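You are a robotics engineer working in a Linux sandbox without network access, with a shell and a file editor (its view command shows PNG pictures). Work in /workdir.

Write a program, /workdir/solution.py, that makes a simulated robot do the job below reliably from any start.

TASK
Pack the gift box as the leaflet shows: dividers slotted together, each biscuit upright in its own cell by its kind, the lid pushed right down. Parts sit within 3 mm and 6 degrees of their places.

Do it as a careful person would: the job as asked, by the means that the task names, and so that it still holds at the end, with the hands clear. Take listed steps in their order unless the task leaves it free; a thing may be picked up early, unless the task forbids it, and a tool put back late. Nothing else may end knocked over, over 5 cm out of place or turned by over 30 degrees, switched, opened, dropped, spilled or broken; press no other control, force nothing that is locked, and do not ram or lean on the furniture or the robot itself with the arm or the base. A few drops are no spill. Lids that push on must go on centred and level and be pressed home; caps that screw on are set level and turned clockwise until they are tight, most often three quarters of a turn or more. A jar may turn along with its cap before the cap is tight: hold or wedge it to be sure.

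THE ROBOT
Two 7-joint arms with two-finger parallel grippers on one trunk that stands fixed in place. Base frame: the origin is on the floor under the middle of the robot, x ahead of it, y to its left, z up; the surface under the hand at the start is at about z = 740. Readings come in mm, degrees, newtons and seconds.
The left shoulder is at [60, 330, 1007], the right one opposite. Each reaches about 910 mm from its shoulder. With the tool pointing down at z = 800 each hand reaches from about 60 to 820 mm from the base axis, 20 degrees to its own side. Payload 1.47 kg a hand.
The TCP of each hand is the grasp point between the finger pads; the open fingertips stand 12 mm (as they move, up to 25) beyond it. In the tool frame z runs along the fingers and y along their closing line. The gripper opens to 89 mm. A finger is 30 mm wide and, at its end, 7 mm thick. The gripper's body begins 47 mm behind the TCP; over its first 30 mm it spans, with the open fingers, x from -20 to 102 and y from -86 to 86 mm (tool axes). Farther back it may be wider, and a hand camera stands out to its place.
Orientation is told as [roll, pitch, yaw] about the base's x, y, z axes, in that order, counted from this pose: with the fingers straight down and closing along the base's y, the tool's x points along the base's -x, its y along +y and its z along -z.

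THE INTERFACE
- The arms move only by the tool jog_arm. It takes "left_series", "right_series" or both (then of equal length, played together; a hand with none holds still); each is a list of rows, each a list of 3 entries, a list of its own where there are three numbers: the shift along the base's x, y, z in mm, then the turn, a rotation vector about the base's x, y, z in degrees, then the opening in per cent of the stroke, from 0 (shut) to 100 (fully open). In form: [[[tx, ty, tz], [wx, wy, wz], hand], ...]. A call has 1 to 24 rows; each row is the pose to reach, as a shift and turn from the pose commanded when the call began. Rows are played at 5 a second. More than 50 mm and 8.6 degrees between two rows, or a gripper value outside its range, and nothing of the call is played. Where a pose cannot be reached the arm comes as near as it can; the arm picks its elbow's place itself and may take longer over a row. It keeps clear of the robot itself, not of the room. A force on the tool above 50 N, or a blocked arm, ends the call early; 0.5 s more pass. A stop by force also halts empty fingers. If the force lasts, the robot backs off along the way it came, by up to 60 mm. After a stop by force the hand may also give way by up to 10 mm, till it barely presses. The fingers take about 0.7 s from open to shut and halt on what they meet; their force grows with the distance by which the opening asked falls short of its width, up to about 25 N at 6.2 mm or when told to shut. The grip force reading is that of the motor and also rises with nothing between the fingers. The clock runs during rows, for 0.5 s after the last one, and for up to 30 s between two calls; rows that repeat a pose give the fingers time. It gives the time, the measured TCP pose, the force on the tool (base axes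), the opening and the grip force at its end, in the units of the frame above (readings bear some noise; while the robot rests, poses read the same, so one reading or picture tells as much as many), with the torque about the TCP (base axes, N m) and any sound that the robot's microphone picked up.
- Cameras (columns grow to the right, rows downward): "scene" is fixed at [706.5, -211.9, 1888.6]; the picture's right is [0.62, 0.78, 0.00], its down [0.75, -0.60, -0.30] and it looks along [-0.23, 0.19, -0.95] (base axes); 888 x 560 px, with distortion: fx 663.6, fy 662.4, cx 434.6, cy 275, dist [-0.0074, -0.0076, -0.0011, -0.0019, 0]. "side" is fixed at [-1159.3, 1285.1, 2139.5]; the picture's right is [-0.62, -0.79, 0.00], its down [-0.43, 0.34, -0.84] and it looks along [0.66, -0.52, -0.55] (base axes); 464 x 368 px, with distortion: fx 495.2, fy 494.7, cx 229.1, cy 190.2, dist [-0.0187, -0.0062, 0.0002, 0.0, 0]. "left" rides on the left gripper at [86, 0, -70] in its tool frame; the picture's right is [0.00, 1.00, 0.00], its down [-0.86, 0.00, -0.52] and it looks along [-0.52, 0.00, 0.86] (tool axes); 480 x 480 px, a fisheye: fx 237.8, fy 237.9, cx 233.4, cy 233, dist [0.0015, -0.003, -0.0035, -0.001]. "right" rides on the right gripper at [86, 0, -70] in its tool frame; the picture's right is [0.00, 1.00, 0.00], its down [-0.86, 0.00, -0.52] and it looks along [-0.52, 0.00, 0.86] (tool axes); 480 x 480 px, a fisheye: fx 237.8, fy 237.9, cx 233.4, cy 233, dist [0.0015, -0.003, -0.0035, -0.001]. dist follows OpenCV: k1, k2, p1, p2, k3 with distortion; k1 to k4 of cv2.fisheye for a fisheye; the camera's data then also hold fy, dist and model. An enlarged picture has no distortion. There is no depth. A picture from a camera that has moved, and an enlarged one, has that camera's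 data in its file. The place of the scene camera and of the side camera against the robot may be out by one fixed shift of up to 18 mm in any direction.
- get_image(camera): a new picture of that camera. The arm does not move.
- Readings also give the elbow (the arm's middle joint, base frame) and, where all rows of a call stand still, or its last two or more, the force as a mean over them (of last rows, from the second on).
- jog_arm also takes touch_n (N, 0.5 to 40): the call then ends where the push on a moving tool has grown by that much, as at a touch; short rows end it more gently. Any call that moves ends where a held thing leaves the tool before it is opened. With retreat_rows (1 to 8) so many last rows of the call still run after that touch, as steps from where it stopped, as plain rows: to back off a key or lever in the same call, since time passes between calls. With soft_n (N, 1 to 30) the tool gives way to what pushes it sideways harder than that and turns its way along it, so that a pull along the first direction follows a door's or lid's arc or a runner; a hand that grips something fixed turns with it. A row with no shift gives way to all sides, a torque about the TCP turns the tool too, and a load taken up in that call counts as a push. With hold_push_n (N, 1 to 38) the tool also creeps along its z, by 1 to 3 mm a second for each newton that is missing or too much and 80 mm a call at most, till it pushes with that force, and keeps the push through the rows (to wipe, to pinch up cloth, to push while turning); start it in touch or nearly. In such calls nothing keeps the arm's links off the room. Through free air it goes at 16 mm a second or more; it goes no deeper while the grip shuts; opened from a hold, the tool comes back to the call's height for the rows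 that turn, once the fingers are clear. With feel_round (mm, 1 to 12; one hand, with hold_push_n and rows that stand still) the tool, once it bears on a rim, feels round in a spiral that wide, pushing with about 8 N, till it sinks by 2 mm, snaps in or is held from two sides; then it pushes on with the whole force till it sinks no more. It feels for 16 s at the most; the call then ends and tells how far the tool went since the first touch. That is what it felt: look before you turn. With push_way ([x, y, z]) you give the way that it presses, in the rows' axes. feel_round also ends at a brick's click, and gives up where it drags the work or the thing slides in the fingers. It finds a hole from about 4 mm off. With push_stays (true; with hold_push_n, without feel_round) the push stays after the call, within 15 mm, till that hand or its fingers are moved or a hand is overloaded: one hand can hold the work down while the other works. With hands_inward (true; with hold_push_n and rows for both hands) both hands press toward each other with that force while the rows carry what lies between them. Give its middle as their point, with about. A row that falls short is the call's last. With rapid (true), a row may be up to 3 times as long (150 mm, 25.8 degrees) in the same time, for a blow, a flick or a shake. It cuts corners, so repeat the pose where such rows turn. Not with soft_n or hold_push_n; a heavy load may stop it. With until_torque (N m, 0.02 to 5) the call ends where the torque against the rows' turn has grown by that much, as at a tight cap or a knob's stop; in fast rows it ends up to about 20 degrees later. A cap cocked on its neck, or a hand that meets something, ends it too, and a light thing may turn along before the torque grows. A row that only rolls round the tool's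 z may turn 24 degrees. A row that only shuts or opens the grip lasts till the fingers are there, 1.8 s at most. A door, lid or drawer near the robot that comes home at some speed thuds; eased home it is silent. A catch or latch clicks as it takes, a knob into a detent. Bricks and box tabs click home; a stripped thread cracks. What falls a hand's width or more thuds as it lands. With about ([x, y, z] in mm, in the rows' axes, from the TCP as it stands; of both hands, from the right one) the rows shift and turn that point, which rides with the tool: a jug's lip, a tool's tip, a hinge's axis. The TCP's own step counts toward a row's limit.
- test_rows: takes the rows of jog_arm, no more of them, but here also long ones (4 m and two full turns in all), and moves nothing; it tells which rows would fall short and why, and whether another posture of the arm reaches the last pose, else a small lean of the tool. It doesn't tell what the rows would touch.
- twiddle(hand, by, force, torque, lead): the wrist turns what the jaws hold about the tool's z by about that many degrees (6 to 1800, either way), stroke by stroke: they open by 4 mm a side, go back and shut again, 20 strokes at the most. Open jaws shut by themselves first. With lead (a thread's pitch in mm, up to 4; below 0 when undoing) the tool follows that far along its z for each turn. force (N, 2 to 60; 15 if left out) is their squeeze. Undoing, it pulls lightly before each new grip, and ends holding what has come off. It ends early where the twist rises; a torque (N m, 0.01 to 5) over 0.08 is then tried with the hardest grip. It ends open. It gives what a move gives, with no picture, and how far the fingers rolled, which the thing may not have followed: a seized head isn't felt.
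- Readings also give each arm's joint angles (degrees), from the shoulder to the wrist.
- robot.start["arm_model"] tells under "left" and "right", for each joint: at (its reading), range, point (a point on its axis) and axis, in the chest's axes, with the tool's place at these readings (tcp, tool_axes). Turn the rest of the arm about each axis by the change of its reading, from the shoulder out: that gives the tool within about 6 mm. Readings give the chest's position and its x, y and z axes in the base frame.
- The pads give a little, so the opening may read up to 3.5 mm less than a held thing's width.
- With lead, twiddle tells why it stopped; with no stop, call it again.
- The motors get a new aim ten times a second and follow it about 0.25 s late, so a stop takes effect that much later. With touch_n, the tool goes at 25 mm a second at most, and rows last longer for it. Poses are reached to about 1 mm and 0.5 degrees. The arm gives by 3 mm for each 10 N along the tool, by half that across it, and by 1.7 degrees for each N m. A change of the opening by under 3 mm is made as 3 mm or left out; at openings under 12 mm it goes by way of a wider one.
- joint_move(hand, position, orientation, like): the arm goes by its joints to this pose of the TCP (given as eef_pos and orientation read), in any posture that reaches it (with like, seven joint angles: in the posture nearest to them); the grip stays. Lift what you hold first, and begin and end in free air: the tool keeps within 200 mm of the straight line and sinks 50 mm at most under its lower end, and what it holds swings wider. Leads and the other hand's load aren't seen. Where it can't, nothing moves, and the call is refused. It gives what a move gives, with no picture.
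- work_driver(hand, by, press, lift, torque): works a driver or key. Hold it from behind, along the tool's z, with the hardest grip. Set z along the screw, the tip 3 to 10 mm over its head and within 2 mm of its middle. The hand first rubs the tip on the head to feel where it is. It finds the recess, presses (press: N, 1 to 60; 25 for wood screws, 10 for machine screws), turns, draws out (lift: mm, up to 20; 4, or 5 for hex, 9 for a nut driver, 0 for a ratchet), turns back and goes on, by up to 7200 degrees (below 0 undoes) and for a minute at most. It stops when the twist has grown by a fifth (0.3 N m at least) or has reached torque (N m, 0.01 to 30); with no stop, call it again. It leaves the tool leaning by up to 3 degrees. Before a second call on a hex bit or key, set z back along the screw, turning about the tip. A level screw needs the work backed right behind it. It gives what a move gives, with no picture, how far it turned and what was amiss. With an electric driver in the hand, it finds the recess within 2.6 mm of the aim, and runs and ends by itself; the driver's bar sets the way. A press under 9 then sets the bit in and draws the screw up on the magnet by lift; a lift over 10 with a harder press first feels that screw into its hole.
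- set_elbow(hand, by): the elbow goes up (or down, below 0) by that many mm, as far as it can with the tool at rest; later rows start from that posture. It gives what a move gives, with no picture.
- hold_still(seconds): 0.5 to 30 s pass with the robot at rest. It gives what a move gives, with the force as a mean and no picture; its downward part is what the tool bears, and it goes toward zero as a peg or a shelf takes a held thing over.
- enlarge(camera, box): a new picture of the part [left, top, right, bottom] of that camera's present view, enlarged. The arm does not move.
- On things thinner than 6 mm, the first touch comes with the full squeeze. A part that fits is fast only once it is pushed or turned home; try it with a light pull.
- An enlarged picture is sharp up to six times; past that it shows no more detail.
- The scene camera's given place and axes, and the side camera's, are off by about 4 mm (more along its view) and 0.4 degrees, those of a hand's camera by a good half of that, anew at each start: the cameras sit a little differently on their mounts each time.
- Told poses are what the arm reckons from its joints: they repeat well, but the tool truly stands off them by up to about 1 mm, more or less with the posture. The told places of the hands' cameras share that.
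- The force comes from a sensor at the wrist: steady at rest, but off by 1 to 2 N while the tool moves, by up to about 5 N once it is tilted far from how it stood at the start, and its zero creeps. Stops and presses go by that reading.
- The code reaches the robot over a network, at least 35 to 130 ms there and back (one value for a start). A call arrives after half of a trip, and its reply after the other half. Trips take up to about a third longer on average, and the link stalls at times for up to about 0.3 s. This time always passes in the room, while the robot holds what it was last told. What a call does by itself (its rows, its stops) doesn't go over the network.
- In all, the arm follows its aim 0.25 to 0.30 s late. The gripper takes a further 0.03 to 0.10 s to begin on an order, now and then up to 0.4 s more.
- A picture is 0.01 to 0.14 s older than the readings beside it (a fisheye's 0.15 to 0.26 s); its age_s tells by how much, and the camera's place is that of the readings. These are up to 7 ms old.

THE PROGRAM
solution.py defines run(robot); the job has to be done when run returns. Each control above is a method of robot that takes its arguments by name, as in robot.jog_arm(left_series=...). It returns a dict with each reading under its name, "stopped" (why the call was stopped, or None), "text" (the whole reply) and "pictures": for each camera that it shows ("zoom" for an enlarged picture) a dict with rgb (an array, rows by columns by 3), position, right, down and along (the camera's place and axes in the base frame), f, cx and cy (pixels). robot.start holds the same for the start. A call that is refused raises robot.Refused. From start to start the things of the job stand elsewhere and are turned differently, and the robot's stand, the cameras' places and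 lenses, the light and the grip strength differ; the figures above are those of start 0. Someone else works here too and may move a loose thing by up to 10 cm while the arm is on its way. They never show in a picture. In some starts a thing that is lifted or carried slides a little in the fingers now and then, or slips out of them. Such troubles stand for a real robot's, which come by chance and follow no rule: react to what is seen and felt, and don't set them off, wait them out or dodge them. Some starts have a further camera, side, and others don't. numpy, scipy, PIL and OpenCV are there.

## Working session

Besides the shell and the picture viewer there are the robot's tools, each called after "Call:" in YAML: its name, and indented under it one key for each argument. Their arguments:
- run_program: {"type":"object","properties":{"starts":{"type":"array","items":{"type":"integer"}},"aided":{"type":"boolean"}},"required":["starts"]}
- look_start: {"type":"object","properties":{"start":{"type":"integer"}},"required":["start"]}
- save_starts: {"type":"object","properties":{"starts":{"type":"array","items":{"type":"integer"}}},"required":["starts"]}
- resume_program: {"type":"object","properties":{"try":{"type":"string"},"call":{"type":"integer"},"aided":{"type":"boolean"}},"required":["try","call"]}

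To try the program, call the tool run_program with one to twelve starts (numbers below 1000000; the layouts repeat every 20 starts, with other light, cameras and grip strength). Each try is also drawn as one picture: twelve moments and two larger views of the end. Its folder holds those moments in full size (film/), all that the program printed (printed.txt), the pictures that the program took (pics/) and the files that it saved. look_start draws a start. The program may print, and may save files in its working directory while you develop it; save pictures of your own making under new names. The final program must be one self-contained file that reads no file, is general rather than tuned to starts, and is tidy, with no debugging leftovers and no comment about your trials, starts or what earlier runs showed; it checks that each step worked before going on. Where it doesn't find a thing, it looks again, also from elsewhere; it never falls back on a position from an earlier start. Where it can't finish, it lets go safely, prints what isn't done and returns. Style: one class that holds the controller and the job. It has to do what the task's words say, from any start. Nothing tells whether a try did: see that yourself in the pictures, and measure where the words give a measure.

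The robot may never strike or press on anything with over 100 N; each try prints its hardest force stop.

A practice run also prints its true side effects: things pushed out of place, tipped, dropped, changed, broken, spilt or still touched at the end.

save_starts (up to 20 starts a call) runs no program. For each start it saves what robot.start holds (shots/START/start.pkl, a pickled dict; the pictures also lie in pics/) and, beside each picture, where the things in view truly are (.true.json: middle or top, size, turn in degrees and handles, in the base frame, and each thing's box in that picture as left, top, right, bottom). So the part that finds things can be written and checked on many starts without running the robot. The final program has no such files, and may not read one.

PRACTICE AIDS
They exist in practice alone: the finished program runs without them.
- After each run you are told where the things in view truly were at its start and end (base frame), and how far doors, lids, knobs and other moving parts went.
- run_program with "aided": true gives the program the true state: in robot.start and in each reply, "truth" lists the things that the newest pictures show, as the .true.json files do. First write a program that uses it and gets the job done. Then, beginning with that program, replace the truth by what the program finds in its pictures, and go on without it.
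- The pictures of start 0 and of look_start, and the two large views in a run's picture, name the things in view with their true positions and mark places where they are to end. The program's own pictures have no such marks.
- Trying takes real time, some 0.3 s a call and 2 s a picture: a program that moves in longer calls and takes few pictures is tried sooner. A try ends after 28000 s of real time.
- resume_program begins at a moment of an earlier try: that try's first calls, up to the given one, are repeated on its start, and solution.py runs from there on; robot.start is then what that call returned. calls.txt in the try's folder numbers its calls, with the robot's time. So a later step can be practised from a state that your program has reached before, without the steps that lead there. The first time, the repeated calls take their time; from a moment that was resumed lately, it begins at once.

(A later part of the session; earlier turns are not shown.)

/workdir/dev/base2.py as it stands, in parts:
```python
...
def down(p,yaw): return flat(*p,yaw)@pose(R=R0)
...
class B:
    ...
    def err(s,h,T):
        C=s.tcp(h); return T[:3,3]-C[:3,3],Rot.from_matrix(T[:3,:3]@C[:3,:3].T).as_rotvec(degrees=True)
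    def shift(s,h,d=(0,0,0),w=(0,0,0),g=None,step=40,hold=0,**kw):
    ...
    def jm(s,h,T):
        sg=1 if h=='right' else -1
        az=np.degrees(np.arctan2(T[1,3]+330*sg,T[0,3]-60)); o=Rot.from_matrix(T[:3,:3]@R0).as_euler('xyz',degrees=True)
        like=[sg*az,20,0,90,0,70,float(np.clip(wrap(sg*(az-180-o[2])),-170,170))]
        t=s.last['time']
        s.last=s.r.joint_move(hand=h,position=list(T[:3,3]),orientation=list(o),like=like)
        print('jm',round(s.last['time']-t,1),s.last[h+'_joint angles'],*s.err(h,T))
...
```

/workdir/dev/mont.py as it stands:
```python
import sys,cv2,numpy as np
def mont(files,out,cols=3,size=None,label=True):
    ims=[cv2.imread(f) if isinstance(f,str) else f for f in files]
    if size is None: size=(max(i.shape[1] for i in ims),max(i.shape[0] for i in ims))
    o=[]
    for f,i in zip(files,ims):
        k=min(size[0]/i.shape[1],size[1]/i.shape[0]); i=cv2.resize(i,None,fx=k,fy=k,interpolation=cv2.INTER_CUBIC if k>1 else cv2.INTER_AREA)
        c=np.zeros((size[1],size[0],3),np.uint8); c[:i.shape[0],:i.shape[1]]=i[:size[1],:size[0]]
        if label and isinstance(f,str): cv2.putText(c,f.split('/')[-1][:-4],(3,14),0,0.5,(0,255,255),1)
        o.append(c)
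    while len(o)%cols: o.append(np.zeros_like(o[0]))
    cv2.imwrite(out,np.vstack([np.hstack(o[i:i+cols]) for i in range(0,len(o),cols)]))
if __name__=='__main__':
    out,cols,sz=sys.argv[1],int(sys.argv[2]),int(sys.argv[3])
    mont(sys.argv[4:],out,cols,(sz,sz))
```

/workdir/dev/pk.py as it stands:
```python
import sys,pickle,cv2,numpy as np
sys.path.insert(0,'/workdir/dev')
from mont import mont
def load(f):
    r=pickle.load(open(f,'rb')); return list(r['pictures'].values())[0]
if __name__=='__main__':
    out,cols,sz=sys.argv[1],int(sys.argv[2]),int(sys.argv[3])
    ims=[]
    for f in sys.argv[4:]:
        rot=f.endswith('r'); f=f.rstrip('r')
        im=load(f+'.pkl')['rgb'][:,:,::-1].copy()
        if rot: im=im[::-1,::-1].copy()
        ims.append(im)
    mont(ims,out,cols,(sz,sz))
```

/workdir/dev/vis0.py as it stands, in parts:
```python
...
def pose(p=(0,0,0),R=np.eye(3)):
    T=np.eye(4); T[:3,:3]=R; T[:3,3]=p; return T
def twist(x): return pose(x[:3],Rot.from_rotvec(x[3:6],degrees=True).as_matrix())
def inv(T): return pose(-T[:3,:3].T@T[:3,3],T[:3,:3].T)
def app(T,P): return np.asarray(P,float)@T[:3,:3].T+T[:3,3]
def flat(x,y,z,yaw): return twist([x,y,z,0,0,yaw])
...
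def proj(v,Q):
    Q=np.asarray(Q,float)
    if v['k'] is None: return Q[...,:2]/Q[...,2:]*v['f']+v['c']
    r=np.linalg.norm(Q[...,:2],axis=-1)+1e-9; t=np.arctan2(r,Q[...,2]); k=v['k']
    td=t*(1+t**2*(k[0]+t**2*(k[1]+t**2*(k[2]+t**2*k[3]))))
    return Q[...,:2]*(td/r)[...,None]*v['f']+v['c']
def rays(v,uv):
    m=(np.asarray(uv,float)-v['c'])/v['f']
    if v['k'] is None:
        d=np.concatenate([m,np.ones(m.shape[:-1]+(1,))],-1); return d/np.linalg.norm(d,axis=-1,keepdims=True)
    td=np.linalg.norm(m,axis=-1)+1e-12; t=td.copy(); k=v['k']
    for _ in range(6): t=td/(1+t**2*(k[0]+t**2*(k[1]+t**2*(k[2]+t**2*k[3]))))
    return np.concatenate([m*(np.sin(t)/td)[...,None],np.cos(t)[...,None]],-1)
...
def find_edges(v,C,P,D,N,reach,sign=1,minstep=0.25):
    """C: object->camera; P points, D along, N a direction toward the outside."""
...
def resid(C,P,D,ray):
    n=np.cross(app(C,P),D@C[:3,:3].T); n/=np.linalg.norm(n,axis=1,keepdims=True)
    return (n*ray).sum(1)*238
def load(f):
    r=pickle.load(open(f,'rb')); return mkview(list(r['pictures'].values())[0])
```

Call:
run_program:
  starts: [0]
  aided: true

```text
start 0: the program ran to its end; ended at 138 s after 119 calls; force stops 0; side effects: none; picture: runs/005_start0/film.png
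truly, at the start (base frame, mm): gift box middle [531.0, 58.0, 761.0], turned 41.0 degrees; long divider middle [297.0, -251.0, 762.0], turned -90.0 degrees; long divider middle [328.0, -252.0, 762.0], turned -90.0 degrees; short divider middle [359.0, -252.0, 762.0], turned -90.0 degrees; short divider middle [390.0, -252.0, 762.0], turned -90.0 degrees; short divider middle [421.0, -252.0, 762.0], turned -90.0 degrees; chocolate sandwich biscuit middle [336.0, 472.0, 766.0], turned -41.0 degrees; vanilla sandwich biscuit middle [351.0, 364.0, 766.0], turned 112.0 degrees; pistachio sandwich biscuit middle [349.0, 279.0, 766.0], turned 135.0 degrees; chocolate sandwich biscuit middle [429.0, 447.0, 766.0], turned 158.0 degrees; vanilla sandwich biscuit middle [427.0, 362.0, 766.0], turned -179.0 degrees; pistachio sandwich biscuit middle [424.0, 245.0, 766.0], turned 53.0 degrees; pistachio sandwich biscuit middle [515.0, 246.0, 766.0], turned 170.0 degrees; vanilla sandwich biscuit middle [503.0, 360.0, 766.0], turned -110.0 degrees; chocolate sandwich biscuit middle [505.0, 445.0, 766.0], turned -87.0 degrees; pistachio sandwich biscuit middle [593.0, 270.0, 766.0], turned -37.0 degrees
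truly, at the end (base frame, mm): gift box middle [531.0, 58.0, 761.0], turned 41.0 degrees; long divider middle [514.0, 78.0, 756.0], turned -139.0 degrees; long divider middle [548.0, 39.0, 756.0], turned -139.0 degrees; short divider middle [570.0, 93.0, 756.0], turned -49.0 degrees; short divider middle [532.0, 59.0, 756.0], turned -49.0 degrees; short divider middle [491.0, 24.0, 756.0], turned -49.0 degrees; chocolate sandwich biscuit middle [336.0, 472.0, 766.0], turned -41.0 degrees; vanilla sandwich biscuit middle [351.0, 364.0, 766.0], turned 112.0 degrees; pistachio sandwich biscuit middle [349.0, 279.0, 766.0], turned 135.0 degrees; chocolate sandwich biscuit middle [429.0, 447.0, 766.0], turned 158.0 degrees; vanilla sandwich biscuit middle [427.0, 362.0, 766.0], turned -179.0 degrees; pistachio sandwich biscuit middle [424.0, 245.0, 766.0], turned 53.0 degrees; pistachio sandwich biscuit middle [515.0, 246.0, 766.0], turned 170.0 degrees; vanilla sandwich biscuit middle [503.0, 360.0, 766.0], turned -110.0 degrees; chocolate sandwich biscuit middle [505.0, 445.0, 766.0], turned -87.0 degrees; pistachio sandwich biscuit middle [593.0, 270.0, 766.0], turned -37.0 degrees
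]
jm 2.5 [38.7, 43.3, 1.5, 69.0, -0.9, 67.6, -90.8] [ 0.   -0.24  0.6 ] [-0.14  0.01  0.25]
   settle [ 0.2   0.06 -0.7 ] [-0.14  0.01 -0.15]
   settle [-0.3  -0.24 -0.2 ] [ 0.2  -0.23 -0.15]
   settle [0.3  0.06 0.8 ] [ 0.17  0.41 -0.15]
   settle [-0.1   0.06 -0.6 ] [-0.14  0.01  0.35]
   settle [-0.2  -0.14  0.5 ] [ 0.2  -0.23 -0.25]
ins t 83.5 pos [569.7, 92.4, 778.7] ori [-0.3, 0.3, -48.6] F [0.0, -0.4, 0.5] M [0.05, 0.01, 0.0] w 2.4 gf 21.6 stop stopped in row 12 (right hand): the force on the tool changed by as mu []
jm 2.4 [29.7, -19.1, -16.6, 150.8, -7.1, 47.7, -70.9] [ 0.3  0.2 -0.4] [-0.1  0.1  0.1]
at t 95.7 pos [389.8, -252.0, 785.8] ori [-0.1, 0.1, -90.3] F [-0.3, 0.1, -0.2] M [-0.02, -0.06, 0.01] w 20.0 gf 0.2 stop  []
grip t 96.7 pos [389.8, -252.0, 785.8] ori [0.0, 0.1, -90.3] F [-0.2, 0.0, -0.1] M [0.0, -0.04, 0.01] w 2.4 gf 21.3 stop  []
lift t 97.7 pos [389.8, -252.4, 805.4] ori [0.0, 0.1, -90.3] F [-0.5, 0.2, -0.4] M [-0.03, -0.08, 0.0] w 2.4 gf 21.6 stop  []
jm 2.8 [37.9, 31.6, 2.1, 88.2, -1.5, 60.1, -90.8] [-0.4  0.6  0.2] [ 0.02  0.28 -0.05]
   settle [ 0.2 -1.3 -1. ] [-0.01 -0.14 -0.05]
   settle [0.2 0.3 0.3] [-0.02 -0.28 -0.05]
   settle [0.2 0.5 0.4] [-0.02 -0.28 -0.05]
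   settle [-0.3 -0.3 -0.9] [-0.04  0.5  -0.05]
   settle [-0.6 -0.3  0.4] [ 0.07 -0.08  0.45]
ins t 111.0 pos [531.7, 58.9, 779.8] ori [-0.2, 0.1, -49.3] F [0.0, 0.1, 0.3] M [-0.04, -0.04, 0.01] w 2.4 gf 22.1 stop stopped in row 12 (right hand): the force on the tool changed by as mu []
jm 1.9 [16.2, -12.3, -4.0, 145.4, -1.1, 46.6, -76.8] [ 0.   0.4 -0.4] [-0.1  0.3 -0.1]
at t 122.7 pos [420.3, -252.5, 784.9] ori [0.1, 0.0, -90.2] F [0.0, 0.0, -0.1] M [0.0, 0.0, 0.0] w 20.0 gf 0.1 stop  []
grip t 123.9 pos [420.3, -252.5, 784.9] ori [0.1, 0.0, -90.2] F [0.0, 0.1, 0.0] M [-0.02, 0.0, 0.0] w 2.4 gf 21.5 stop  []
lift t 124.9 pos [420.3, -252.5, 805.2] ori [0.1, 0.0, -90.3] F [-0.2, 0.1, -0.5] M [-0.01, -0.03, 0.01] w 2.4 gf 21.7 stop  []
jm 2.4 [29.6, 22.3, 11.0, 102.9, -4.9, 55.4, -88.6] [ 0.1   1.24 -0.2 ] [-0.01 -0.14 -0.05]
   settle [-0.   -1.06  0.  ] [-0.01 -0.14 -0.05]
   settle [-0.3   0.34  0.3 ] [-0.06  0.22 -0.05]
   settle [-0.1   0.04  0.4 ] [-0.06  0.22 -0.05]
   settle [-0.1  -0.06 -0.9 ] [ 0.35 -0.09 -0.05]
   settle [ 0.7  -0.66  0.3 ] [-0.37 -0.19  0.45]
ins t 135.9 pos [493.0, 25.8, 815.8] ori [0.1, 0.3, -49.3] F [-0.1, -0.3, -0.1] M [0.03, -0.03, 0.01] w 2.4 gf 21.1 stop stopped in row 4 (right hand): the force on the tool changed by as muc []
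```

```bash
cd /workdir/runs/005_start0; head -48 printed.txt | cut -c1-180; python3 /workdir/dev/pk.py /workdir/v/m.png 4 480 pre0 hov0 hovz0 ins0 pre2 hov2 hovz2 ins2 hov4 hovz4 ins4 end
```

```text
jm 6.4 [-12.3, -29.2, 0.0, 138.7, 0.0, 70.5, -132.2] [0.2 0.4 0.1] [0. 0. 0.]
jm 2.0 [-20.2, -50.3, 39.7, 164.4, 33.6, 62.7, -98.6] [0.6 0.5 0.3] [-0.1  0.1  0.2]
   settle [ 0.6 -0.3 -0.4] [-0.  -0.1 -0. ]
   settle [-0.4  0.1  0.5] [-0.  -0.1  0.1]
   settle [-0.5  0.  -0.7] [0.  0.  0.1]
   settle [-0.2  0.2  0.5] [-0.  -0.1 -0.4]
   settle [ 0.4 -0.6  0.5] [-0.  -0.1 -0. ]
at t 16.5 pos [296.7, -250.7, 785.5] ori [-0.1, 0.0, -90.4] F [-0.3, 0.0, 0.1] M [-0.01, -0.06, 0.0] w 19.6 gf 0.0 stop  []
grip t 17.5 pos [297.0, -250.6, 785.4] ori [0.1, -0.3, -90.4] F [-0.1, -0.5, 2.8] M [0.0, 0.05, -0.03] w 2.4 gf 21.9 stop  []
lift t 18.5 pos [296.4, -251.2, 805.1] ori [0.1, -0.2, -90.4] F [-0.2, 0.0, -0.6] M [0.0, -0.02, 0.0] w 2.4 gf 21.8 stop  []
jm 2.8 [41.4, 31.7, 0.7, 88.0, -0.5, 60.1, 1.1] [-0.38 -0.2   0.2 ] [-0.13  0.15  0.05]
   settle [0.62 0.6  0.3 ] [ 0.07 -0.08  0.05]
   settle [ 0.12 -0.1  -0.5 ] [ 0.07 -0.08  0.05]
   settle [ 0.12 -0.1  -0.6 ] [0.   0.   0.05]
   settle [0.02 0.   0.5 ] [ 0.07 -0.08  0.05]
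   settle [ 0.02 -0.1   0.4 ] [0.   0.   0.05]
ins t 31.0 pos [515.1, 79.0, 779.4] ori [0.0, -0.1, -138.9] F [-0.4, 0.1, 0.3] M [-0.01, -0.05, 0.01] w 2.4 gf 21.3 stop stopped in row 12 (right hand): the force on the tool chang
jm 2.2 [45.0, -36.3, -29.7, 160.6, -21.2, 53.9, -56.4] [0.9 0.3 0.7] [-0.  -0.1  0.1]
   settle [-0.4  0.3 -0.6] [-0.  -0.1  0.1]
   settle [ 0.3 -0.3  0.8] [-0.  -0.1 -0. ]
   settle [-0.7  0.4 -0.6] [-0.  -0.1 -0. ]
   settle [ 0.4 -0.4 -0.5] [-0.1  0.7  0. ]
   settle [ 0.1 -0.3  0.3] [-0.  -0.1 -0. ]
at t 42.7 pos [327.7, -252.1, 784.8] ori [-0.2, -0.1, -90.3] F [-0.2, -0.3, 0.2] M [0.05, -0.03, 0.01] w 20.0 gf 0.0 stop  []
grip t 43.9 pos [327.9, -251.7, 784.9] ori [-0.2, -0.1, -90.3] F [-0.3, -0.1, 0.3] M [0.01, -0.06, 0.01] w 2.4 gf 21.4 stop  []
lift t 44.9 pos [328.2, -251.7, 804.6] ori [-0.2, -0.1, -90.3] F [-0.6, -0.1, -0.2] M [0.01, -0.1, 0.0] w 2.4 gf 21.8 stop  []
jm 2.4 [36.9, 32.0, 0.4, 87.5, -0.5, 60.5, -3.7] [ 0.28 -0.3   0.4 ] [ 0.15  0.13 -0.05]
   settle [-0.12  0.8   0.5 ] [-0.22 -0.06 -0.15]
   settle [-0.22 -0.9  -1.  ] [-0.22 -0.06 -0.15]
   settle [-0.12  0.6   0.3 ] [0.5  0.04 0.45]
   settle [ 0.38 -0.3  -0.4 ] [-0.22 -0.06 -0.15]
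   settle [-0.62  0.3  -0.1 ] [-0.22 -0.06 -0.05]
ins t 57.1 pos [548.7, 39.6, 779.0] ori [-0.2, 0.0, -138.8] F [-0.4, 0.0, 0.0] M [-0.02, -0.07, 0.0] w 2.4 gf 22.2 stop stopped in row 12 (right hand): the force on the tool change
jm 2.1 [65.2, -37.6, -50.3, 154.3, -33.8, 56.9, -48.3] [0.7 0.1 0. ] [-0.1 -0.1 -0.3]
at t 69.0 pos [358.7, -252.2, 785.0] ori [-0.2, 0.4, -90.1] F [-0.3, 0.0, -0.1] M [0.0, -0.05, 0.0] w 20.0 gf 0.1 stop  []
grip t 70.1 pos [358.6, -252.1, 785.0] ori [-0.2, 0.4, -90.1] F [0.0, -0.1, 0.2] M [0.0, 0.0, 0.0] w 2.4 gf 21.5 stop  []
lift t 71.1 pos [359.5, -252.7, 804.8] ori [-0.1, 0.4, -90.1] F [-0.1, -0.4, 0.0] M [0.04, -0.02, 0.0] w 2.4 gf 21.4 stop  []
jm 2.5 [38.7, 43.3, 1.5, 69.0, -0.9, 67.6, -90.8] [ 0.   -0.24  0.6 ] [-0.14  0.01  0.25]
   settle [ 0.2   0.06 -0.7 ] [-0.14  0.01 -0.15]
   settle [-0.3  -0.24 -0.2 ] [ 0.2  -0.23 -0.15]
   settle [0.3  0.06 0.8 ] [ 0.17  0.41 -0.15]
   settle [-0.1   0.06 -0.6 ] [-0.14  0.01  0.35]
   settle [-0.2  -0.14  0.5 ] [ 0.2  -0.23 -0.25]
ins t 83.5 pos [569.7, 92.4, 778.7] ori [-0.3, 0.3, -48.6] F [0.0, -0.4, 0.5] M [0.05, 0.01, 0.0] w 2.4 gf 21.6 stop stopped in row 12 (right hand): the force on the tool changed b
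jm 2.4 [29.7, -19.1, -16.6, 150.8, -7.1, 47.7, -70.9] [ 0.3  0.2 -0.4] [-0.1  0.1  0.1]
at t 95.7 pos [389.8, -252.0, 785.8] ori [-0.1, 0.1, -90.3] F [-0.3, 0.1, -0.2] M [-0.02, -0.06, 0.01] w 20.0 gf 0.2 stop  []
grip t 96.7 pos [389.8, -252.0, 785.8] ori [0.0, 0.1, -90.3] F [-0.2, 0.0, -0.1] M [0.0, -0.04, 0.01] w 2.4 gf 21.3 stop  []
lift t 97.7 pos [389.8, -252.4, 805.4] ori [0.0, 0.1, -90.3] F [-0.5, 0.2, -0.4] M [-0.03, -0.08, 0.0] w 2.4 gf 21.6 stop  []
```

View /workdir/v/m.png

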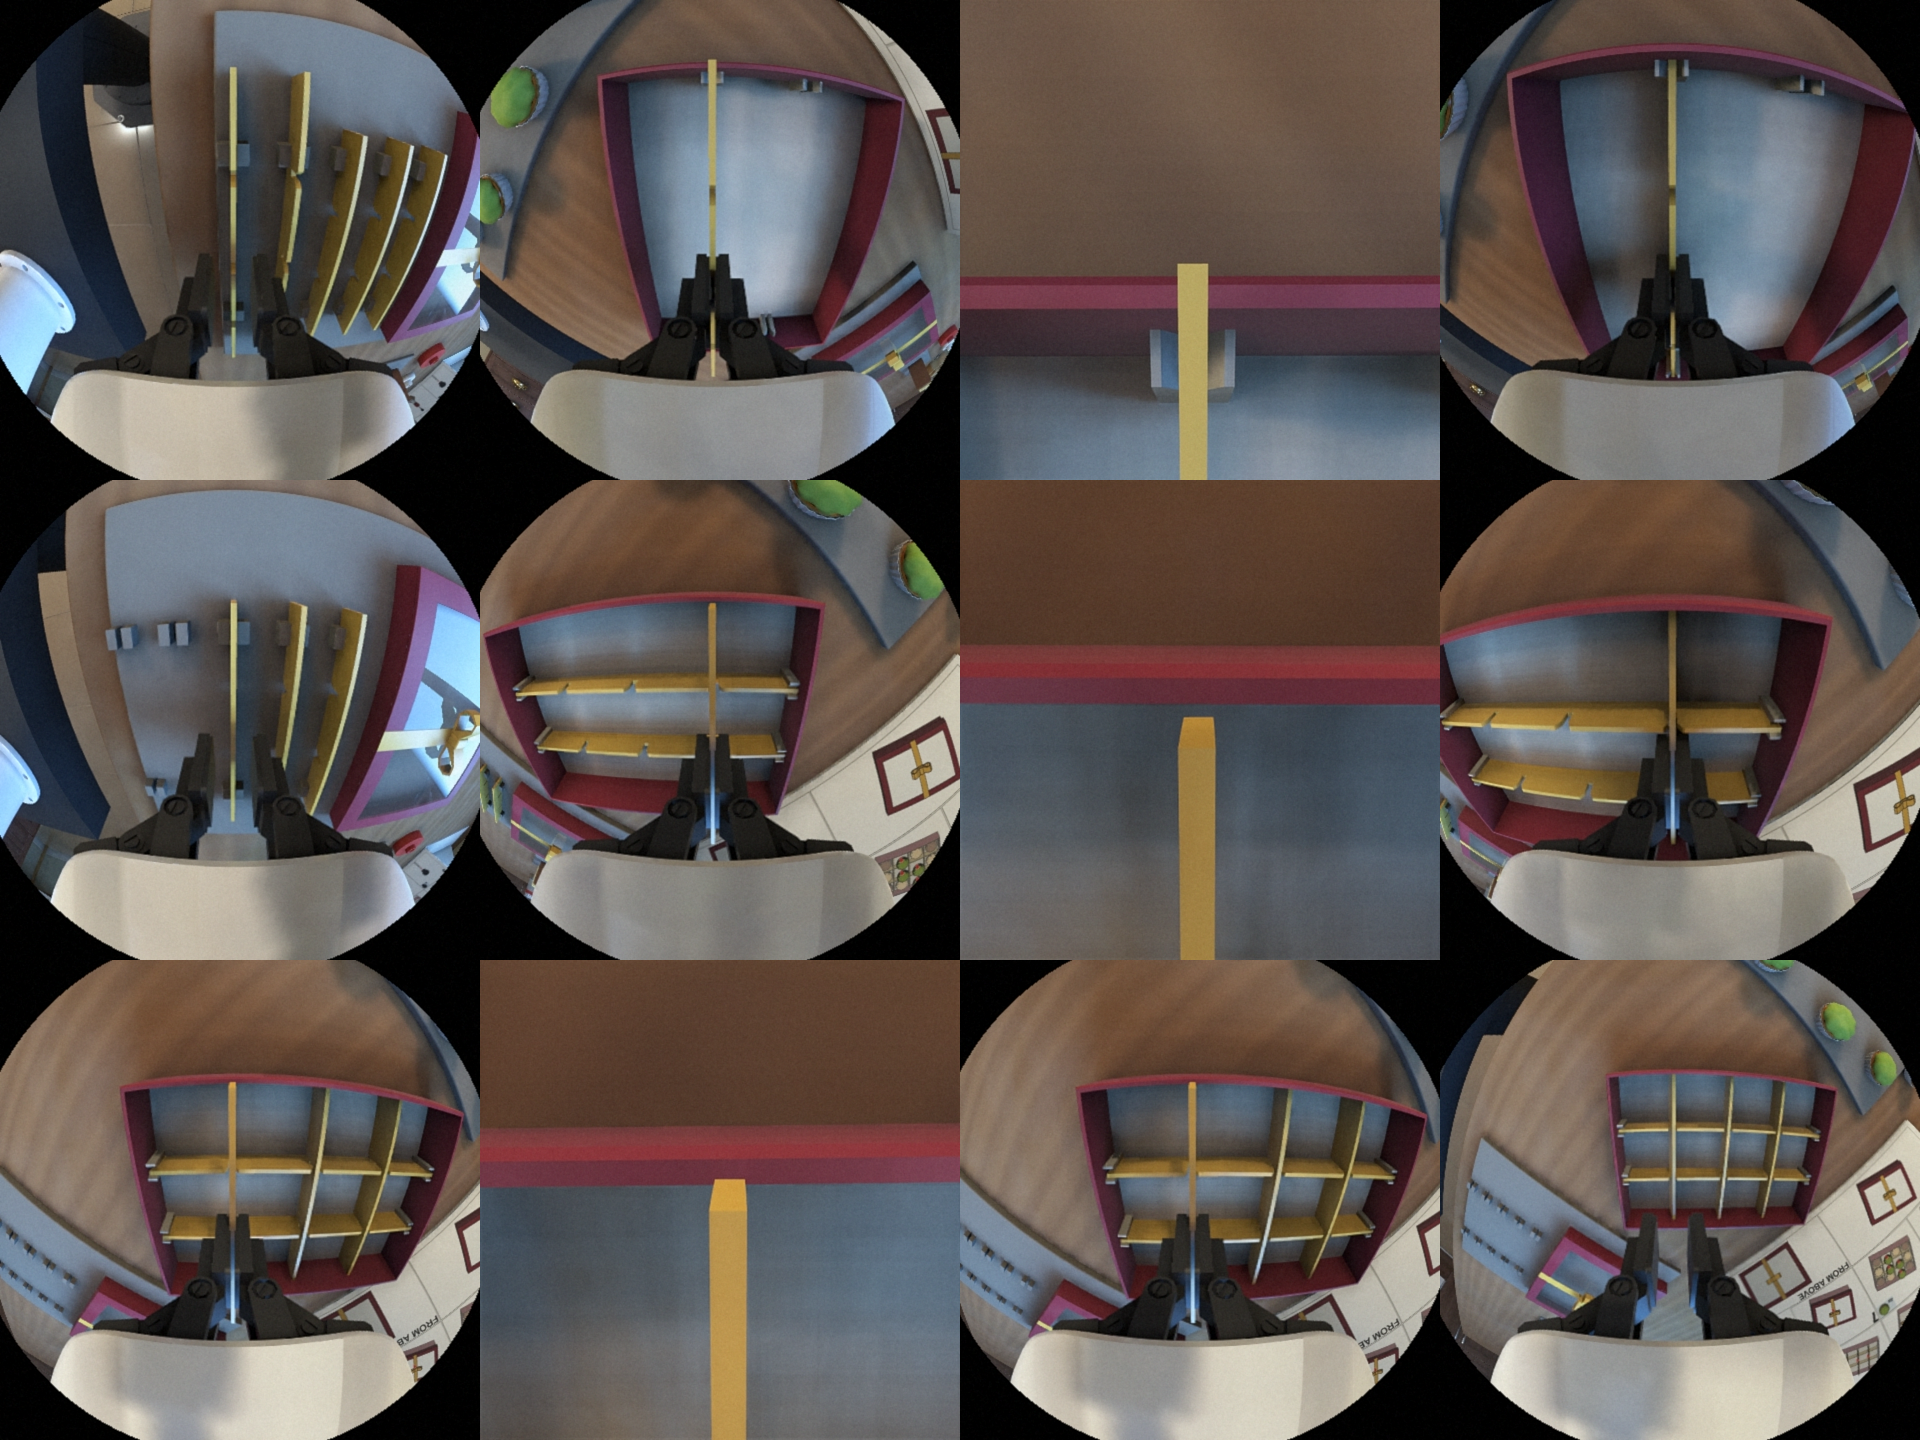

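```bash
cd /workdir; cat dev/base2.py > solution.py; cat >> solution.py <<'E'
def run(robot):
    b=B(robot); h='right'
    b.jm('left',down([380,400,1000],60))
    T=down([500,50,850],-60)
    b.jm(h,T)
    def p(tag):
        d,w=b.err(h,T); print(tag,-d,-w,b.last[h+'_joint angles'])
    for i in range(3): b.shift(h); p('zero')
    b.last=robot.hold_still(seconds=3); p('wait')
    for name,d,w in [('x',[.2,0,0],[0,0,0]),('y',[0,.2,0],[0,0,0]),('z',[0,0,.2],[0,0,0]),('yaw',[0,0,0],[0,0,.1])]:
        c=0
        for sg in [1]*8+[-1]*8:
            c+=sg
            b.shift(h,np.array(d)*sg,np.array(w)*sg); p('%s %.1f'%(name,c*(sum(d)+sum(w))))
    for i in range(3):
        b.shift(h,[0,0,5]); p('up5'); b.shift(h,[0,0,-5]); p('back')
    for i in range(3):
        b.shift(h,[0,0,5]); b.shift(h,[0,0,-5],step=0.5); p('back slow')
    for i in range(3):
        b.shift(h,[0,0,5]); b.shift(h,[0,0,-5],hold=8); p('back hold')
E
```

```text
(no output)
```

Call:
run_program:
  starts: [0]
  aided: true

```text
start 0: the program ran to its end; ended at 92 s after 88 calls; force stops 0; side effects: none; picture: runs/006_start0/film.png
truly, at the start (base frame, mm): gift box middle [531.0, 58.0, 761.0], turned 41.0 degrees; long divider middle [297.0, -251.0, 762.0], turned -90.0 degrees; long divider middle [328.0, -252.0, 762.0], turned -90.0 degrees; short divider middle [359.0, -252.0, 762.0], turned -90.0 degrees; short divider middle [390.0, -252.0, 762.0], turned -90.0 degrees; short divider middle [421.0, -252.0, 762.0], turned -90.0 degrees; chocolate sandwich biscuit middle [336.0, 472.0, 766.0], turned -41.0 degrees; vanilla sandwich biscuit middle [351.0, 364.0, 766.0], turned 112.0 degrees; pistachio sandwich biscuit middle [349.0, 279.0, 766.0],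 turned 135.0 degrees; chocolate sandwich biscuit middle [429.0, 447.0, 766.0], turned 158.0 degrees; vanilla sandwich biscuit middle [427.0, 362.0, 766.0], turned -179.0 degrees; pistachio sandwich biscuit middle [424.0, 245.0, 766.0], turned 53.0 degrees; pistachio sandwich biscuit middle [515.0, 246.0, 766.0], turned 170.0 degrees; vanilla sandwich biscuit middle [503.0, 360.0, 766.0], turned -110.0 degrees; chocolate sandwich biscuit middle [505.0, 445.0, 766.0], turned -87.0 degrees; pistachio sandwich biscuit middle [593.0, 270.0, 766.0], turned -37.0 degrees
truly, at the end (base frame, mm): gift box middle [531.0, 58.0, 761.0], turned 41.0 degrees; long divider middle [297.0, -251.0, 762.0], turned -90.0 degrees; long divider middle [328.0, -252.0, 762.0], turned -90.0 degrees; short divider middle [359.0, -252.0, 762.0], turned -90.0 degrees; short divider middle [390.0, -252.0, 762.0], turned -90.0 degrees; short divider middle [421.0, -252.0, 762.0], turned -90.0 degrees; chocolate sandwich biscuit middle [336.0, 472.0, 766.0], turned -41.0 degrees; vanilla sandwich biscuit middle [351.0, 364.0, 766.0], turned 112.0 degrees; pistachio sandwich biscuit middle [349.0, 279.0, 766.0], turned 135.0 degrees; chocolate sandwich biscuit middle [429.0, 447.0, 766.0], turned 158.0 degrees; vanilla sandwich biscuit middle [427.0, 362.0, 766.0], turned -179.0 degrees; pistachio sandwich biscuit middle [424.0, 245.0, 766.0], turned 53.0 degrees; pistachio sandwich biscuit middle [515.0, 246.0, 766.0], turned 170.0 degrees; vanilla sandwich biscuit middle [503.0, 360.0, 766.0], turned -110.0 degrees; chocolate sandwich biscuit middle [505.0, 445.0, 766.0], turned -87.0 degrees; pistachio sandwich biscuit middle [593.0, 270.0, 766.0], turned -37.0 degrees
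] [34.7, 28.4, 7.2, 98.7, -4.5, 53.1, -76.4]
yaw 0.1 [-0.   0.3 -0.1] [ 0.01 -0.22  0.1 ] [34.7, 28.4, 7.2, 98.7, -4.5, 53.1, -76.4]
yaw 0.2 [-0.   0.3 -0.1] [ 0.01 -0.22  0.1 ] [34.7, 28.4, 7.2, 98.7, -4.5, 53.1, -76.4]
yaw 0.3 [-0.   0.3 -0.1] [ 0.01 -0.22  0.1 ] [34.7, 28.4, 7.2, 98.7, -4.5, 53.1, -76.4]
yaw 0.4 [-0.   0.3 -0.1] [ 0.01 -0.22  0.1 ] [34.7, 28.4, 7.2, 98.7, -4.5, 53.1, -76.4]
yaw 0.5 [-0.   0.3 -0.1] [ 0.01 -0.22  0.6 ] [34.6, 28.4, 7.3, 98.7, -4.5, 53.1, -76.8]
yaw 0.6 [-0.   0.3 -0.1] [ 0.01 -0.22  0.6 ] [34.6, 28.4, 7.3, 98.7, -4.5, 53.1, -76.8]
yaw 0.7 [-0.   0.3 -0.1] [ 0.01 -0.22  0.6 ] [34.6, 28.4, 7.3, 98.7, -4.5, 53.1, -76.8]
yaw 0.8 [-0.   0.3 -0.1] [ 0.01 -0.22  0.6 ] [34.6, 28.4, 7.3, 98.7, -4.5, 53.1, -76.8]
yaw 0.7 [-0.   0.3 -0.1] [ 0.01 -0.22  0.6 ] [34.6, 28.4, 7.3, 98.7, -4.5, 53.1, -76.8]
yaw 0.6 [-0.   0.3 -0.1] [ 0.01 -0.22  0.6 ] [34.6, 28.4, 7.3, 98.7, -4.5, 53.1, -76.8]
yaw 0.5 [-0.   0.3 -0.1] [ 0.01 -0.22  0.6 ] [34.6, 28.4, 7.3, 98.7, -4.5, 53.1, -76.8]
yaw 0.4 [-0.   0.3 -0.1] [ 0.01 -0.22  0.6 ] [34.6, 28.4, 7.3, 98.7, -4.5, 53.1, -76.8]
yaw 0.3 [-0.   0.3 -0.1] [-0.04 -0.14  0.2 ] [34.7, 28.4, 7.2, 98.7, -4.5, 53.1, -76.4]
yaw 0.2 [-0.   0.3 -0.1] [ 0.01 -0.22  0.1 ] [34.7, 28.4, 7.2, 98.7, -4.5, 53.1, -76.4]
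yaw 0.1 [-0.   0.3 -0.1] [ 0.01 -0.22  0.1 ] [34.7, 28.4, 7.2, 98.7, -4.5, 53.1, -76.4]
yaw 0.0 [-0.   0.3 -0.1] [ 0.01 -0.22  0.1 ] [34.7, 28.4, 7.2, 98.7, -4.5, 53.1, -76.4]
up5 [-0.4 -0.1  4.7] [ 0.01 -0.22  0.1 ] [34.6, 27.9, 7.3, 98.7, -4.4, 53.6, -76.4]
back [-0.3  0.2  0.1] [-0.04 -0.14  0.1 ] [34.7, 28.3, 7.3, 98.8, -4.5, 53.1, -76.3]
up5 [-0.1 -0.   5.3] [ 0.01 -0.22  0.1 ] [34.6, 27.9, 7.4, 98.6, -4.5, 53.6, -76.4]
back [-0.5 -0.   0.1] [-0.04 -0.14  0.1 ] [34.6, 28.3, 7.4, 98.7, -4.6, 53.1, -76.3]
up5 [-0.3  0.3  4.7] [ 0.01 -0.22  0.1 ] [34.6, 27.9, 7.4, 98.6, -4.5, 53.6, -76.3]
back [-0.3 -0.   0.6] [-0.04 -0.14  0.1 ] [34.6, 28.3, 7.4, 98.8, -4.6, 53.1, -76.3]
back slow [ 0.7 -0.2  0.5] [-0.04 -0.14  0.1 ] [34.5, 28.4, 7.5, 98.6, -4.6, 53.2, -76.3]
back slow [ 0.5 -0.5 -0.1] [-0.04 -0.14  0.1 ] [34.4, 28.4, 7.5, 98.8, -4.7, 53.1, -76.3]
back slow [-0.1 -0.4  0.3] [-0.04 -0.14  0.1 ] [34.3, 28.3, 7.6, 98.8, -4.7, 53.1, -76.3]
back hold [ 0.3 -0.  -0.1] [ 0.01 -0.22  0.1 ] [34.3, 28.4, 7.6, 98.7, -4.7, 53.1, -76.3]
back hold [ 0.3 -0.2 -0.1] [ 0.01 -0.22  0.1 ] [34.3, 28.4, 7.7, 98.7, -4.8, 53.1, -76.2]
back hold [-0.  -0.3  0.3] [ 0.01 -0.22  0.1 ] [34.2, 28.3, 7.8, 98.8, -4.8, 53.1, -76.2]
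```

```bash
cd /workdir; cat runs/006_start0/printed.txt | head -52
```

```text
jm 6.5 [-11.3, -29.2, -0.8, 138.8, -0.4, 70.4, -131.8] [0.2 0.3 0.3] [ 0.   0.  -0.1]
jm 2.1 [34.8, 28.3, 7.1, 98.8, -4.4, 53.1, -76.3] [0.5 0.2 0.1] [ 0.12  0.19 -0.1 ]
zero [-0.5 -0.2 -0.1] [ 0.01 -0.22  0.1 ] [34.8, 28.3, 7.2, 98.9, -4.4, 53.0, -76.4]
zero [-0.5 -0.2 -0. ] [ 0.01 -0.22  0.1 ] [34.8, 28.3, 7.2, 98.9, -4.4, 53.0, -76.4]
zero [-0.5 -0.2 -0. ] [ 0.01 -0.22  0.1 ] [34.8, 28.3, 7.2, 98.9, -4.4, 53.0, -76.4]
wait [-0.5 -0.2 -0. ] [ 0.01 -0.22  0.1 ] [34.8, 28.3, 7.2, 98.9, -4.4, 53.0, -76.4]
x 0.2 [-0.4 -0.2 -0.1] [ 0.01 -0.22  0.1 ] [34.8, 28.3, 7.2, 98.9, -4.4, 53.0, -76.4]
x 0.4 [-0.5 -0.2 -0. ] [ 0.01 -0.22  0.1 ] [34.8, 28.3, 7.2, 98.9, -4.4, 53.0, -76.4]
x 0.6 [ 1.2 -0.2 -0.2] [-0.04 -0.14  0.1 ] [34.7, 28.5, 7.1, 98.5, -4.4, 53.1, -76.5]
x 0.8 [ 1.1 -0.1  0.1] [ 0.01 -0.22  0.1 ] [34.7, 28.5, 7.1, 98.5, -4.4, 53.1, -76.5]
x 1.0 [ 1.1 -0.1 -0. ] [ 0.01 -0.22  0.1 ] [34.7, 28.5, 7.1, 98.5, -4.4, 53.1, -76.5]
x 1.2 [ 1.1 -0.1 -0. ] [ 0.01 -0.22  0.1 ] [34.7, 28.5, 7.1, 98.5, -4.4, 53.1, -76.5]
x 1.4 [ 1.1 -0.1 -0. ] [ 0.01 -0.22  0.1 ] [34.7, 28.5, 7.1, 98.5, -4.4, 53.1, -76.5]
x 1.6 [ 1.1 -0.1 -0. ] [ 0.01 -0.22  0.1 ] [34.7, 28.5, 7.1, 98.5, -4.4, 53.1, -76.5]
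x 1.4 [ 1.1 -0.1 -0. ] [ 0.01 -0.22  0.1 ] [34.7, 28.5, 7.1, 98.5, -4.4, 53.1, -76.5]
x 1.2 [ 1.1 -0.1 -0. ] [ 0.01 -0.22  0.1 ] [34.7, 28.5, 7.1, 98.5, -4.4, 53.1, -76.5]
x 1.0 [ 1.1 -0.1 -0. ] [ 0.01 -0.22  0.1 ] [34.7, 28.5, 7.1, 98.5, -4.4, 53.1, -76.5]
x 0.8 [ 1.1 -0.1 -0. ] [ 0.01 -0.22  0.1 ] [34.7, 28.5, 7.1, 98.5, -4.4, 53.1, -76.5]
x 0.6 [ 1.1 -0.1 -0. ] [ 0.01 -0.22  0.1 ] [34.7, 28.5, 7.1, 98.5, -4.4, 53.1, -76.5]
x 0.4 [ 1.1 -0.1 -0. ] [ 0.01 -0.22  0.1 ] [34.7, 28.5, 7.1, 98.5, -4.4, 53.1, -76.5]
x 0.2 [-0.4 -0.   0.2] [ 0.01 -0.22  0.2 ] [34.8, 28.3, 7.2, 98.9, -4.4, 53.0, -76.4]
x 0.0 [-0.4 -0.1 -0.1] [ 0.01 -0.22  0.1 ] [34.7, 28.3, 7.2, 98.9, -4.4, 53.0, -76.4]
y 0.2 [-0.4 -0.1 -0.1] [ 0.01 -0.22  0.1 ] [34.7, 28.3, 7.2, 98.9, -4.4, 53.0, -76.4]
y 0.4 [-0.1  0.4 -0.2] [-0.04 -0.14  0.1 ] [34.8, 28.4, 7.2, 98.7, -4.5, 53.1, -76.4]
y 0.6 [-0.   0.2  0.1] [ 0.01 -0.22  0.1 ] [34.8, 28.4, 7.2, 98.7, -4.5, 53.1, -76.4]
y 0.8 [-0.   0.2 -0. ] [ 0.01 -0.22  0.1 ] [34.8, 28.4, 7.2, 98.7, -4.5, 53.1, -76.4]
y 1.0 [-0.   0.2 -0. ] [ 0.01 -0.22  0.1 ] [34.8, 28.4, 7.2, 98.7, -4.5, 53.1, -76.4]
y 1.2 [-0.5  1.7 -0. ] [-0.04 -0.14  0.2 ] [34.9, 28.5, 7.2, 98.5, -4.5, 53.1, -76.3]
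y 1.4 [-0.4  1.6  0.1] [ 0.01 -0.22  0.1 ] [34.9, 28.5, 7.2, 98.5, -4.5, 53.1, -76.3]
y 1.6 [-0.4  1.6  0.1] [ 0.01 -0.22  0.1 ] [34.9, 28.5, 7.2, 98.5, -4.5, 53.1, -76.3]
y 1.4 [-0.4  1.6  0.1] [ 0.01 -0.22  0.1 ] [34.9, 28.5, 7.2, 98.5, -4.5, 53.1, -76.3]
y 1.2 [-0.4  1.6  0.1] [ 0.01 -0.22  0.1 ] [34.9, 28.5, 7.2, 98.5, -4.5, 53.1, -76.3]
y 1.0 [-0.4  1.6  0.1] [ 0.01 -0.22  0.1 ] [34.9, 28.5, 7.2, 98.5, -4.5, 53.1, -76.3]
y 0.8 [0.1 0.3 0.1] [ 0.01 -0.22  0.1 ] [34.7, 28.3, 7.2, 98.7, -4.5, 53.0, -76.4]
y 0.6 [-0.   0.3 -0. ] [ 0.01 -0.22  0.1 ] [34.7, 28.4, 7.2, 98.7, -4.5, 53.0, -76.4]
y 0.4 [-0.   0.3 -0. ] [ 0.01 -0.22  0.1 ] [34.7, 28.4, 7.2, 98.7, -4.5, 53.0, -76.4]
y 0.2 [-0.   0.3 -0. ] [ 0.01 -0.22  0.1 ] [34.7, 28.4, 7.2, 98.7, -4.5, 53.0, -76.4]
y 0.0 [-0.   0.3 -0. ] [ 0.01 -0.22  0.1 ] [34.7, 28.4, 7.2, 98.7, -4.5, 53.0, -76.4]
z 0.2 [-0.   0.3 -0. ] [ 0.01 -0.22  0.1 ] [34.7, 28.4, 7.2, 98.7, -4.5, 53.0, -76.4]
z 0.4 [-0.   0.3 -0. ] [ 0.01 -0.22  0.1 ] [34.7, 28.4, 7.2, 98.7, -4.5, 53.0, -76.4]
z 0.6 [-0.   0.3 -0. ] [ 0.01 -0.22  0.1 ] [34.7, 28.4, 7.2, 98.7, -4.5, 53.0, -76.4]
z 0.8 [-0.2  0.1  1.2] [ 0.01 -0.22  0.1 ] [34.7, 28.3, 7.2, 98.7, -4.5, 53.2, -76.4]
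z 1.0 [-0.2 -0.   1. ] [ 0.01 -0.22  0.1 ] [34.7, 28.3, 7.2, 98.7, -4.5, 53.2, -76.4]
z 1.2 [-0.2 -0.   1.1] [ 0.01 -0.22  0.1 ] [34.7, 28.3, 7.2, 98.7, -4.5, 53.2, -76.4]
z 1.4 [-0.2 -0.   1.1] [ 0.01 -0.22  0.1 ] [34.7, 28.3, 7.2, 98.7, -4.5, 53.2, -76.4]
z 1.6 [-0.2  0.2  1.6] [-0.04 -0.14  0.1 ] [34.7, 28.2, 7.2, 98.7, -4.5, 53.3, -76.4]
z 1.4 [-0.   0.3  0.9] [-0.04 -0.14  0.1 ] [34.7, 28.3, 7.2, 98.7, -4.5, 53.2, -76.4]
z 1.2 [-0.   0.3  1. ] [ 0.01 -0.22  0.1 ] [34.7, 28.3, 7.2, 98.7, -4.5, 53.2, -76.4]
z 1.0 [-0.   0.3  1. ] [ 0.01 -0.22  0.1 ] [34.7, 28.3, 7.2, 98.7, -4.5, 53.2, -76.4]
z 0.8 [-0.   0.3  1. ] [ 0.01 -0.22  0.1 ] [34.7, 28.3, 7.2, 98.7, -4.5, 53.2, -76.4]
z 0.6 [-0.   0.3  1. ] [ 0.01 -0.22  0.1 ] [34.7, 28.3, 7.2, 98.7, -4.5, 53.2, -76.4]
z 0.4 [-0.   0.3 -0.2] [-0.04 -0.14  0.1 ] [34.7, 28.4, 7.2, 98.7, -4.5, 53.1, -76.4]
```

```bash
cd /workdir; cat > dev/rect.py <<'E'
import sys; sys.path.insert(0,'/workdir/dev')
from vis0 import *
from mont import mont
def rect(v,T,xr,yr,k,corr=np.eye(4),grid=5):
    xs=np.arange(xr[0],xr[1],1/k); ys=np.arange(yr[1],yr[0],-1/k)
    X,Y=np.meshgrid(xs,ys); P=np.dstack([X,Y,0*X])
    uv=proj(v,app(inv(v['told']@corr)@T,P)).astype(np.float32)
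    im=cv2.remap(np.ascontiguousarray(v['raw'][:,:,::-1]),uv,None,cv2.INTER_CUBIC)
    im=np.clip(255*(im/255.)**0.75,0,255).astype(np.uint8); o=im.copy()
    for x in np.arange(np.ceil(xr[0]/grid)*grid,xr[1],grid):
        c=int(round((x-xr[0])*k)); cv2.line(o,(c,0),(c,im.shape[0]),(0,255,0),1)
    for y in np.arange(np.ceil(yr[0]/grid)*grid,yr[1],grid):
        c=int(round((yr[1]-y)*k)); cv2.line(o,(0,c),(im.shape[1],c),(0,255,0),1)
    im=cv2.addWeighted(im,0.7,o,0.3,0)
    for x in np.arange(np.ceil(xr[0]/grid/2)*grid*2,xr[1],grid*2): cv2.putText(im,'%g'%x,(int((x-xr[0])*k),im.shape[0]-3),0,0.4,(255,255,255),1)
    for y in np.arange(np.ceil(yr[0]/grid/2)*grid*2,yr[1],grid*2): cv2.putText(im,'%g'%y,(0,int((yr[1]-y)*k)),0,0.4,(255,255,255),1)
    return im
def plane(o,ex,ey):
    ex=np.array(ex,float);ey=np.array(ey,float); return pose(o,np.column_stack([ex,ey,np.cross(ex,ey)]))
E
cat > dev/ba_lid.py <<'E'
import sys; sys.path.insert(0,'dev')
from rect import *
np.set_printoptions(suppress=True,linewidth=200,precision=2)
corr=twist([0.4,2.05,-2.2,-0.08,0,0])
V=[load(f'runs/004_start0/l{i}.pkl') for i in range(4)]+[load('runs/002_start0/a5.pkl')]
def model(g,eye):
    hx,hy,ix,iy,H=g
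    P=[];D=[];N=[]
    for ax in(0,1):
        for sg in(1,-1):
            l=(109,83.5)[1-ax]; h0=(109,83.5)[ax]
            t=np.arange(-l+20,l-19,2.5)
            if ax==1: t=t[np.abs(t)>12]
            for kind in(0,1):
                o,z,nn=((hx,hy)[ax],H if sg*eye[ax]<h0 else 0,1) if kind==0 else ((ix,iy)[ax],H,-1)
                p=np.zeros((len(t),3)); p[:,ax]=sg*o; p[:,1-ax]=t; p[:,2]=z
                d=np.zeros_like(p); d[:,1-ax]=1; n=np.zeros_like(p); n[:,ax]=sg*nn
                P.append(p);D.append(d);N.append(n)
    return [np.concatenate(a) for a in(P,D,N)]
x=np.array([530,-252,-90,109,83.5,93,67.5,22.5]); free=list(range(7))
for reach in(10,6,3,2):
    obs=[]
    for v in V:
        C=inv(v['told']@corr)@flat(x[0],x[1],750,x[2]); eye=inv(C)[:3,3]
        uv,ok,n=find_edges(v,C,*model(x[3:],eye),reach); obs.append((eye,ok,rays(v,uv)))
    def f(y):
        z=x.copy(); z[free]=y; out=[]
        for v,(eye,ok,ray) in zip(V,obs):
            C=inv(v['told']@corr)@flat(z[0],z[1],750,z[2]); P,D,N=model(z[3:],eye); out.append(resid(C,P[ok],D[ok],ray[ok]))
        return np.concatenate(out)
    r=least_squares(f,x[free],loss='soft_l1',f_scale=0.3); x[free]=r.x; print(x,np.median(np.abs(r.fun)),len(r.fun))
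L=flat(x[0],x[1],750,x[2]); BOX=flat(531.1,58.8,740,41.15)
ims=[rect(load('runs/003_start0/a11.pkl'),L@plane([0,-8,0],[1,0,0],[0,0,1]),(-40,40),(10,70),10,corr),
 rect(load('runs/002_start0/a6.pkl'),L@plane([0,0,40],[1,0,0],[0,1,0]),(-40,40),(-30,30),10,corr),
 rect(load('runs/003_start0/a5.pkl'),BOX@plane([97,0,0],[0,-1,0],[0,0,1]),(-40,40),(-5,55),10,corr),
 rect(load('runs/005_start0/hovz0.pkl'),BOX@plane([0,0,42],[0,-1,0],[1,0,0]),(-45,-5),(90,120),20,corr,grid=1),
 rect(load('runs/003_start0/a8.pkl'),plane([295.5,-251.4,750],[0,-1,0],[0,0,1]),(-70,-30),(0,30),20,corr,grid=1),
 rect(load('runs/003_start0/a13.pkl'),plane([351,364,750],[0,-1,0],[0,0,1]),(-40,40),(-15,45),10)]
mont(ims,'v/m.png',2)
E
python3 dev/ba_lid.py
```

```text
[ 540.2  -252.55  -90.48  110.35   85.23   93.17   67.81   22.5 ] 0.23750559840523067 1637
[ 540.32 -252.57  -90.42  110.32   84.75   93.17   67.68   22.5 ] 0.3140402202148288 2252
[ 540.32 -252.57  -90.42  110.32   84.76   93.16   67.68   22.5 ] 0.3089435119550752 2245
[ 540.28 -252.57  -90.43  110.32   84.87   93.17   67.67   22.5 ] 0.30311251845274245 2199
```

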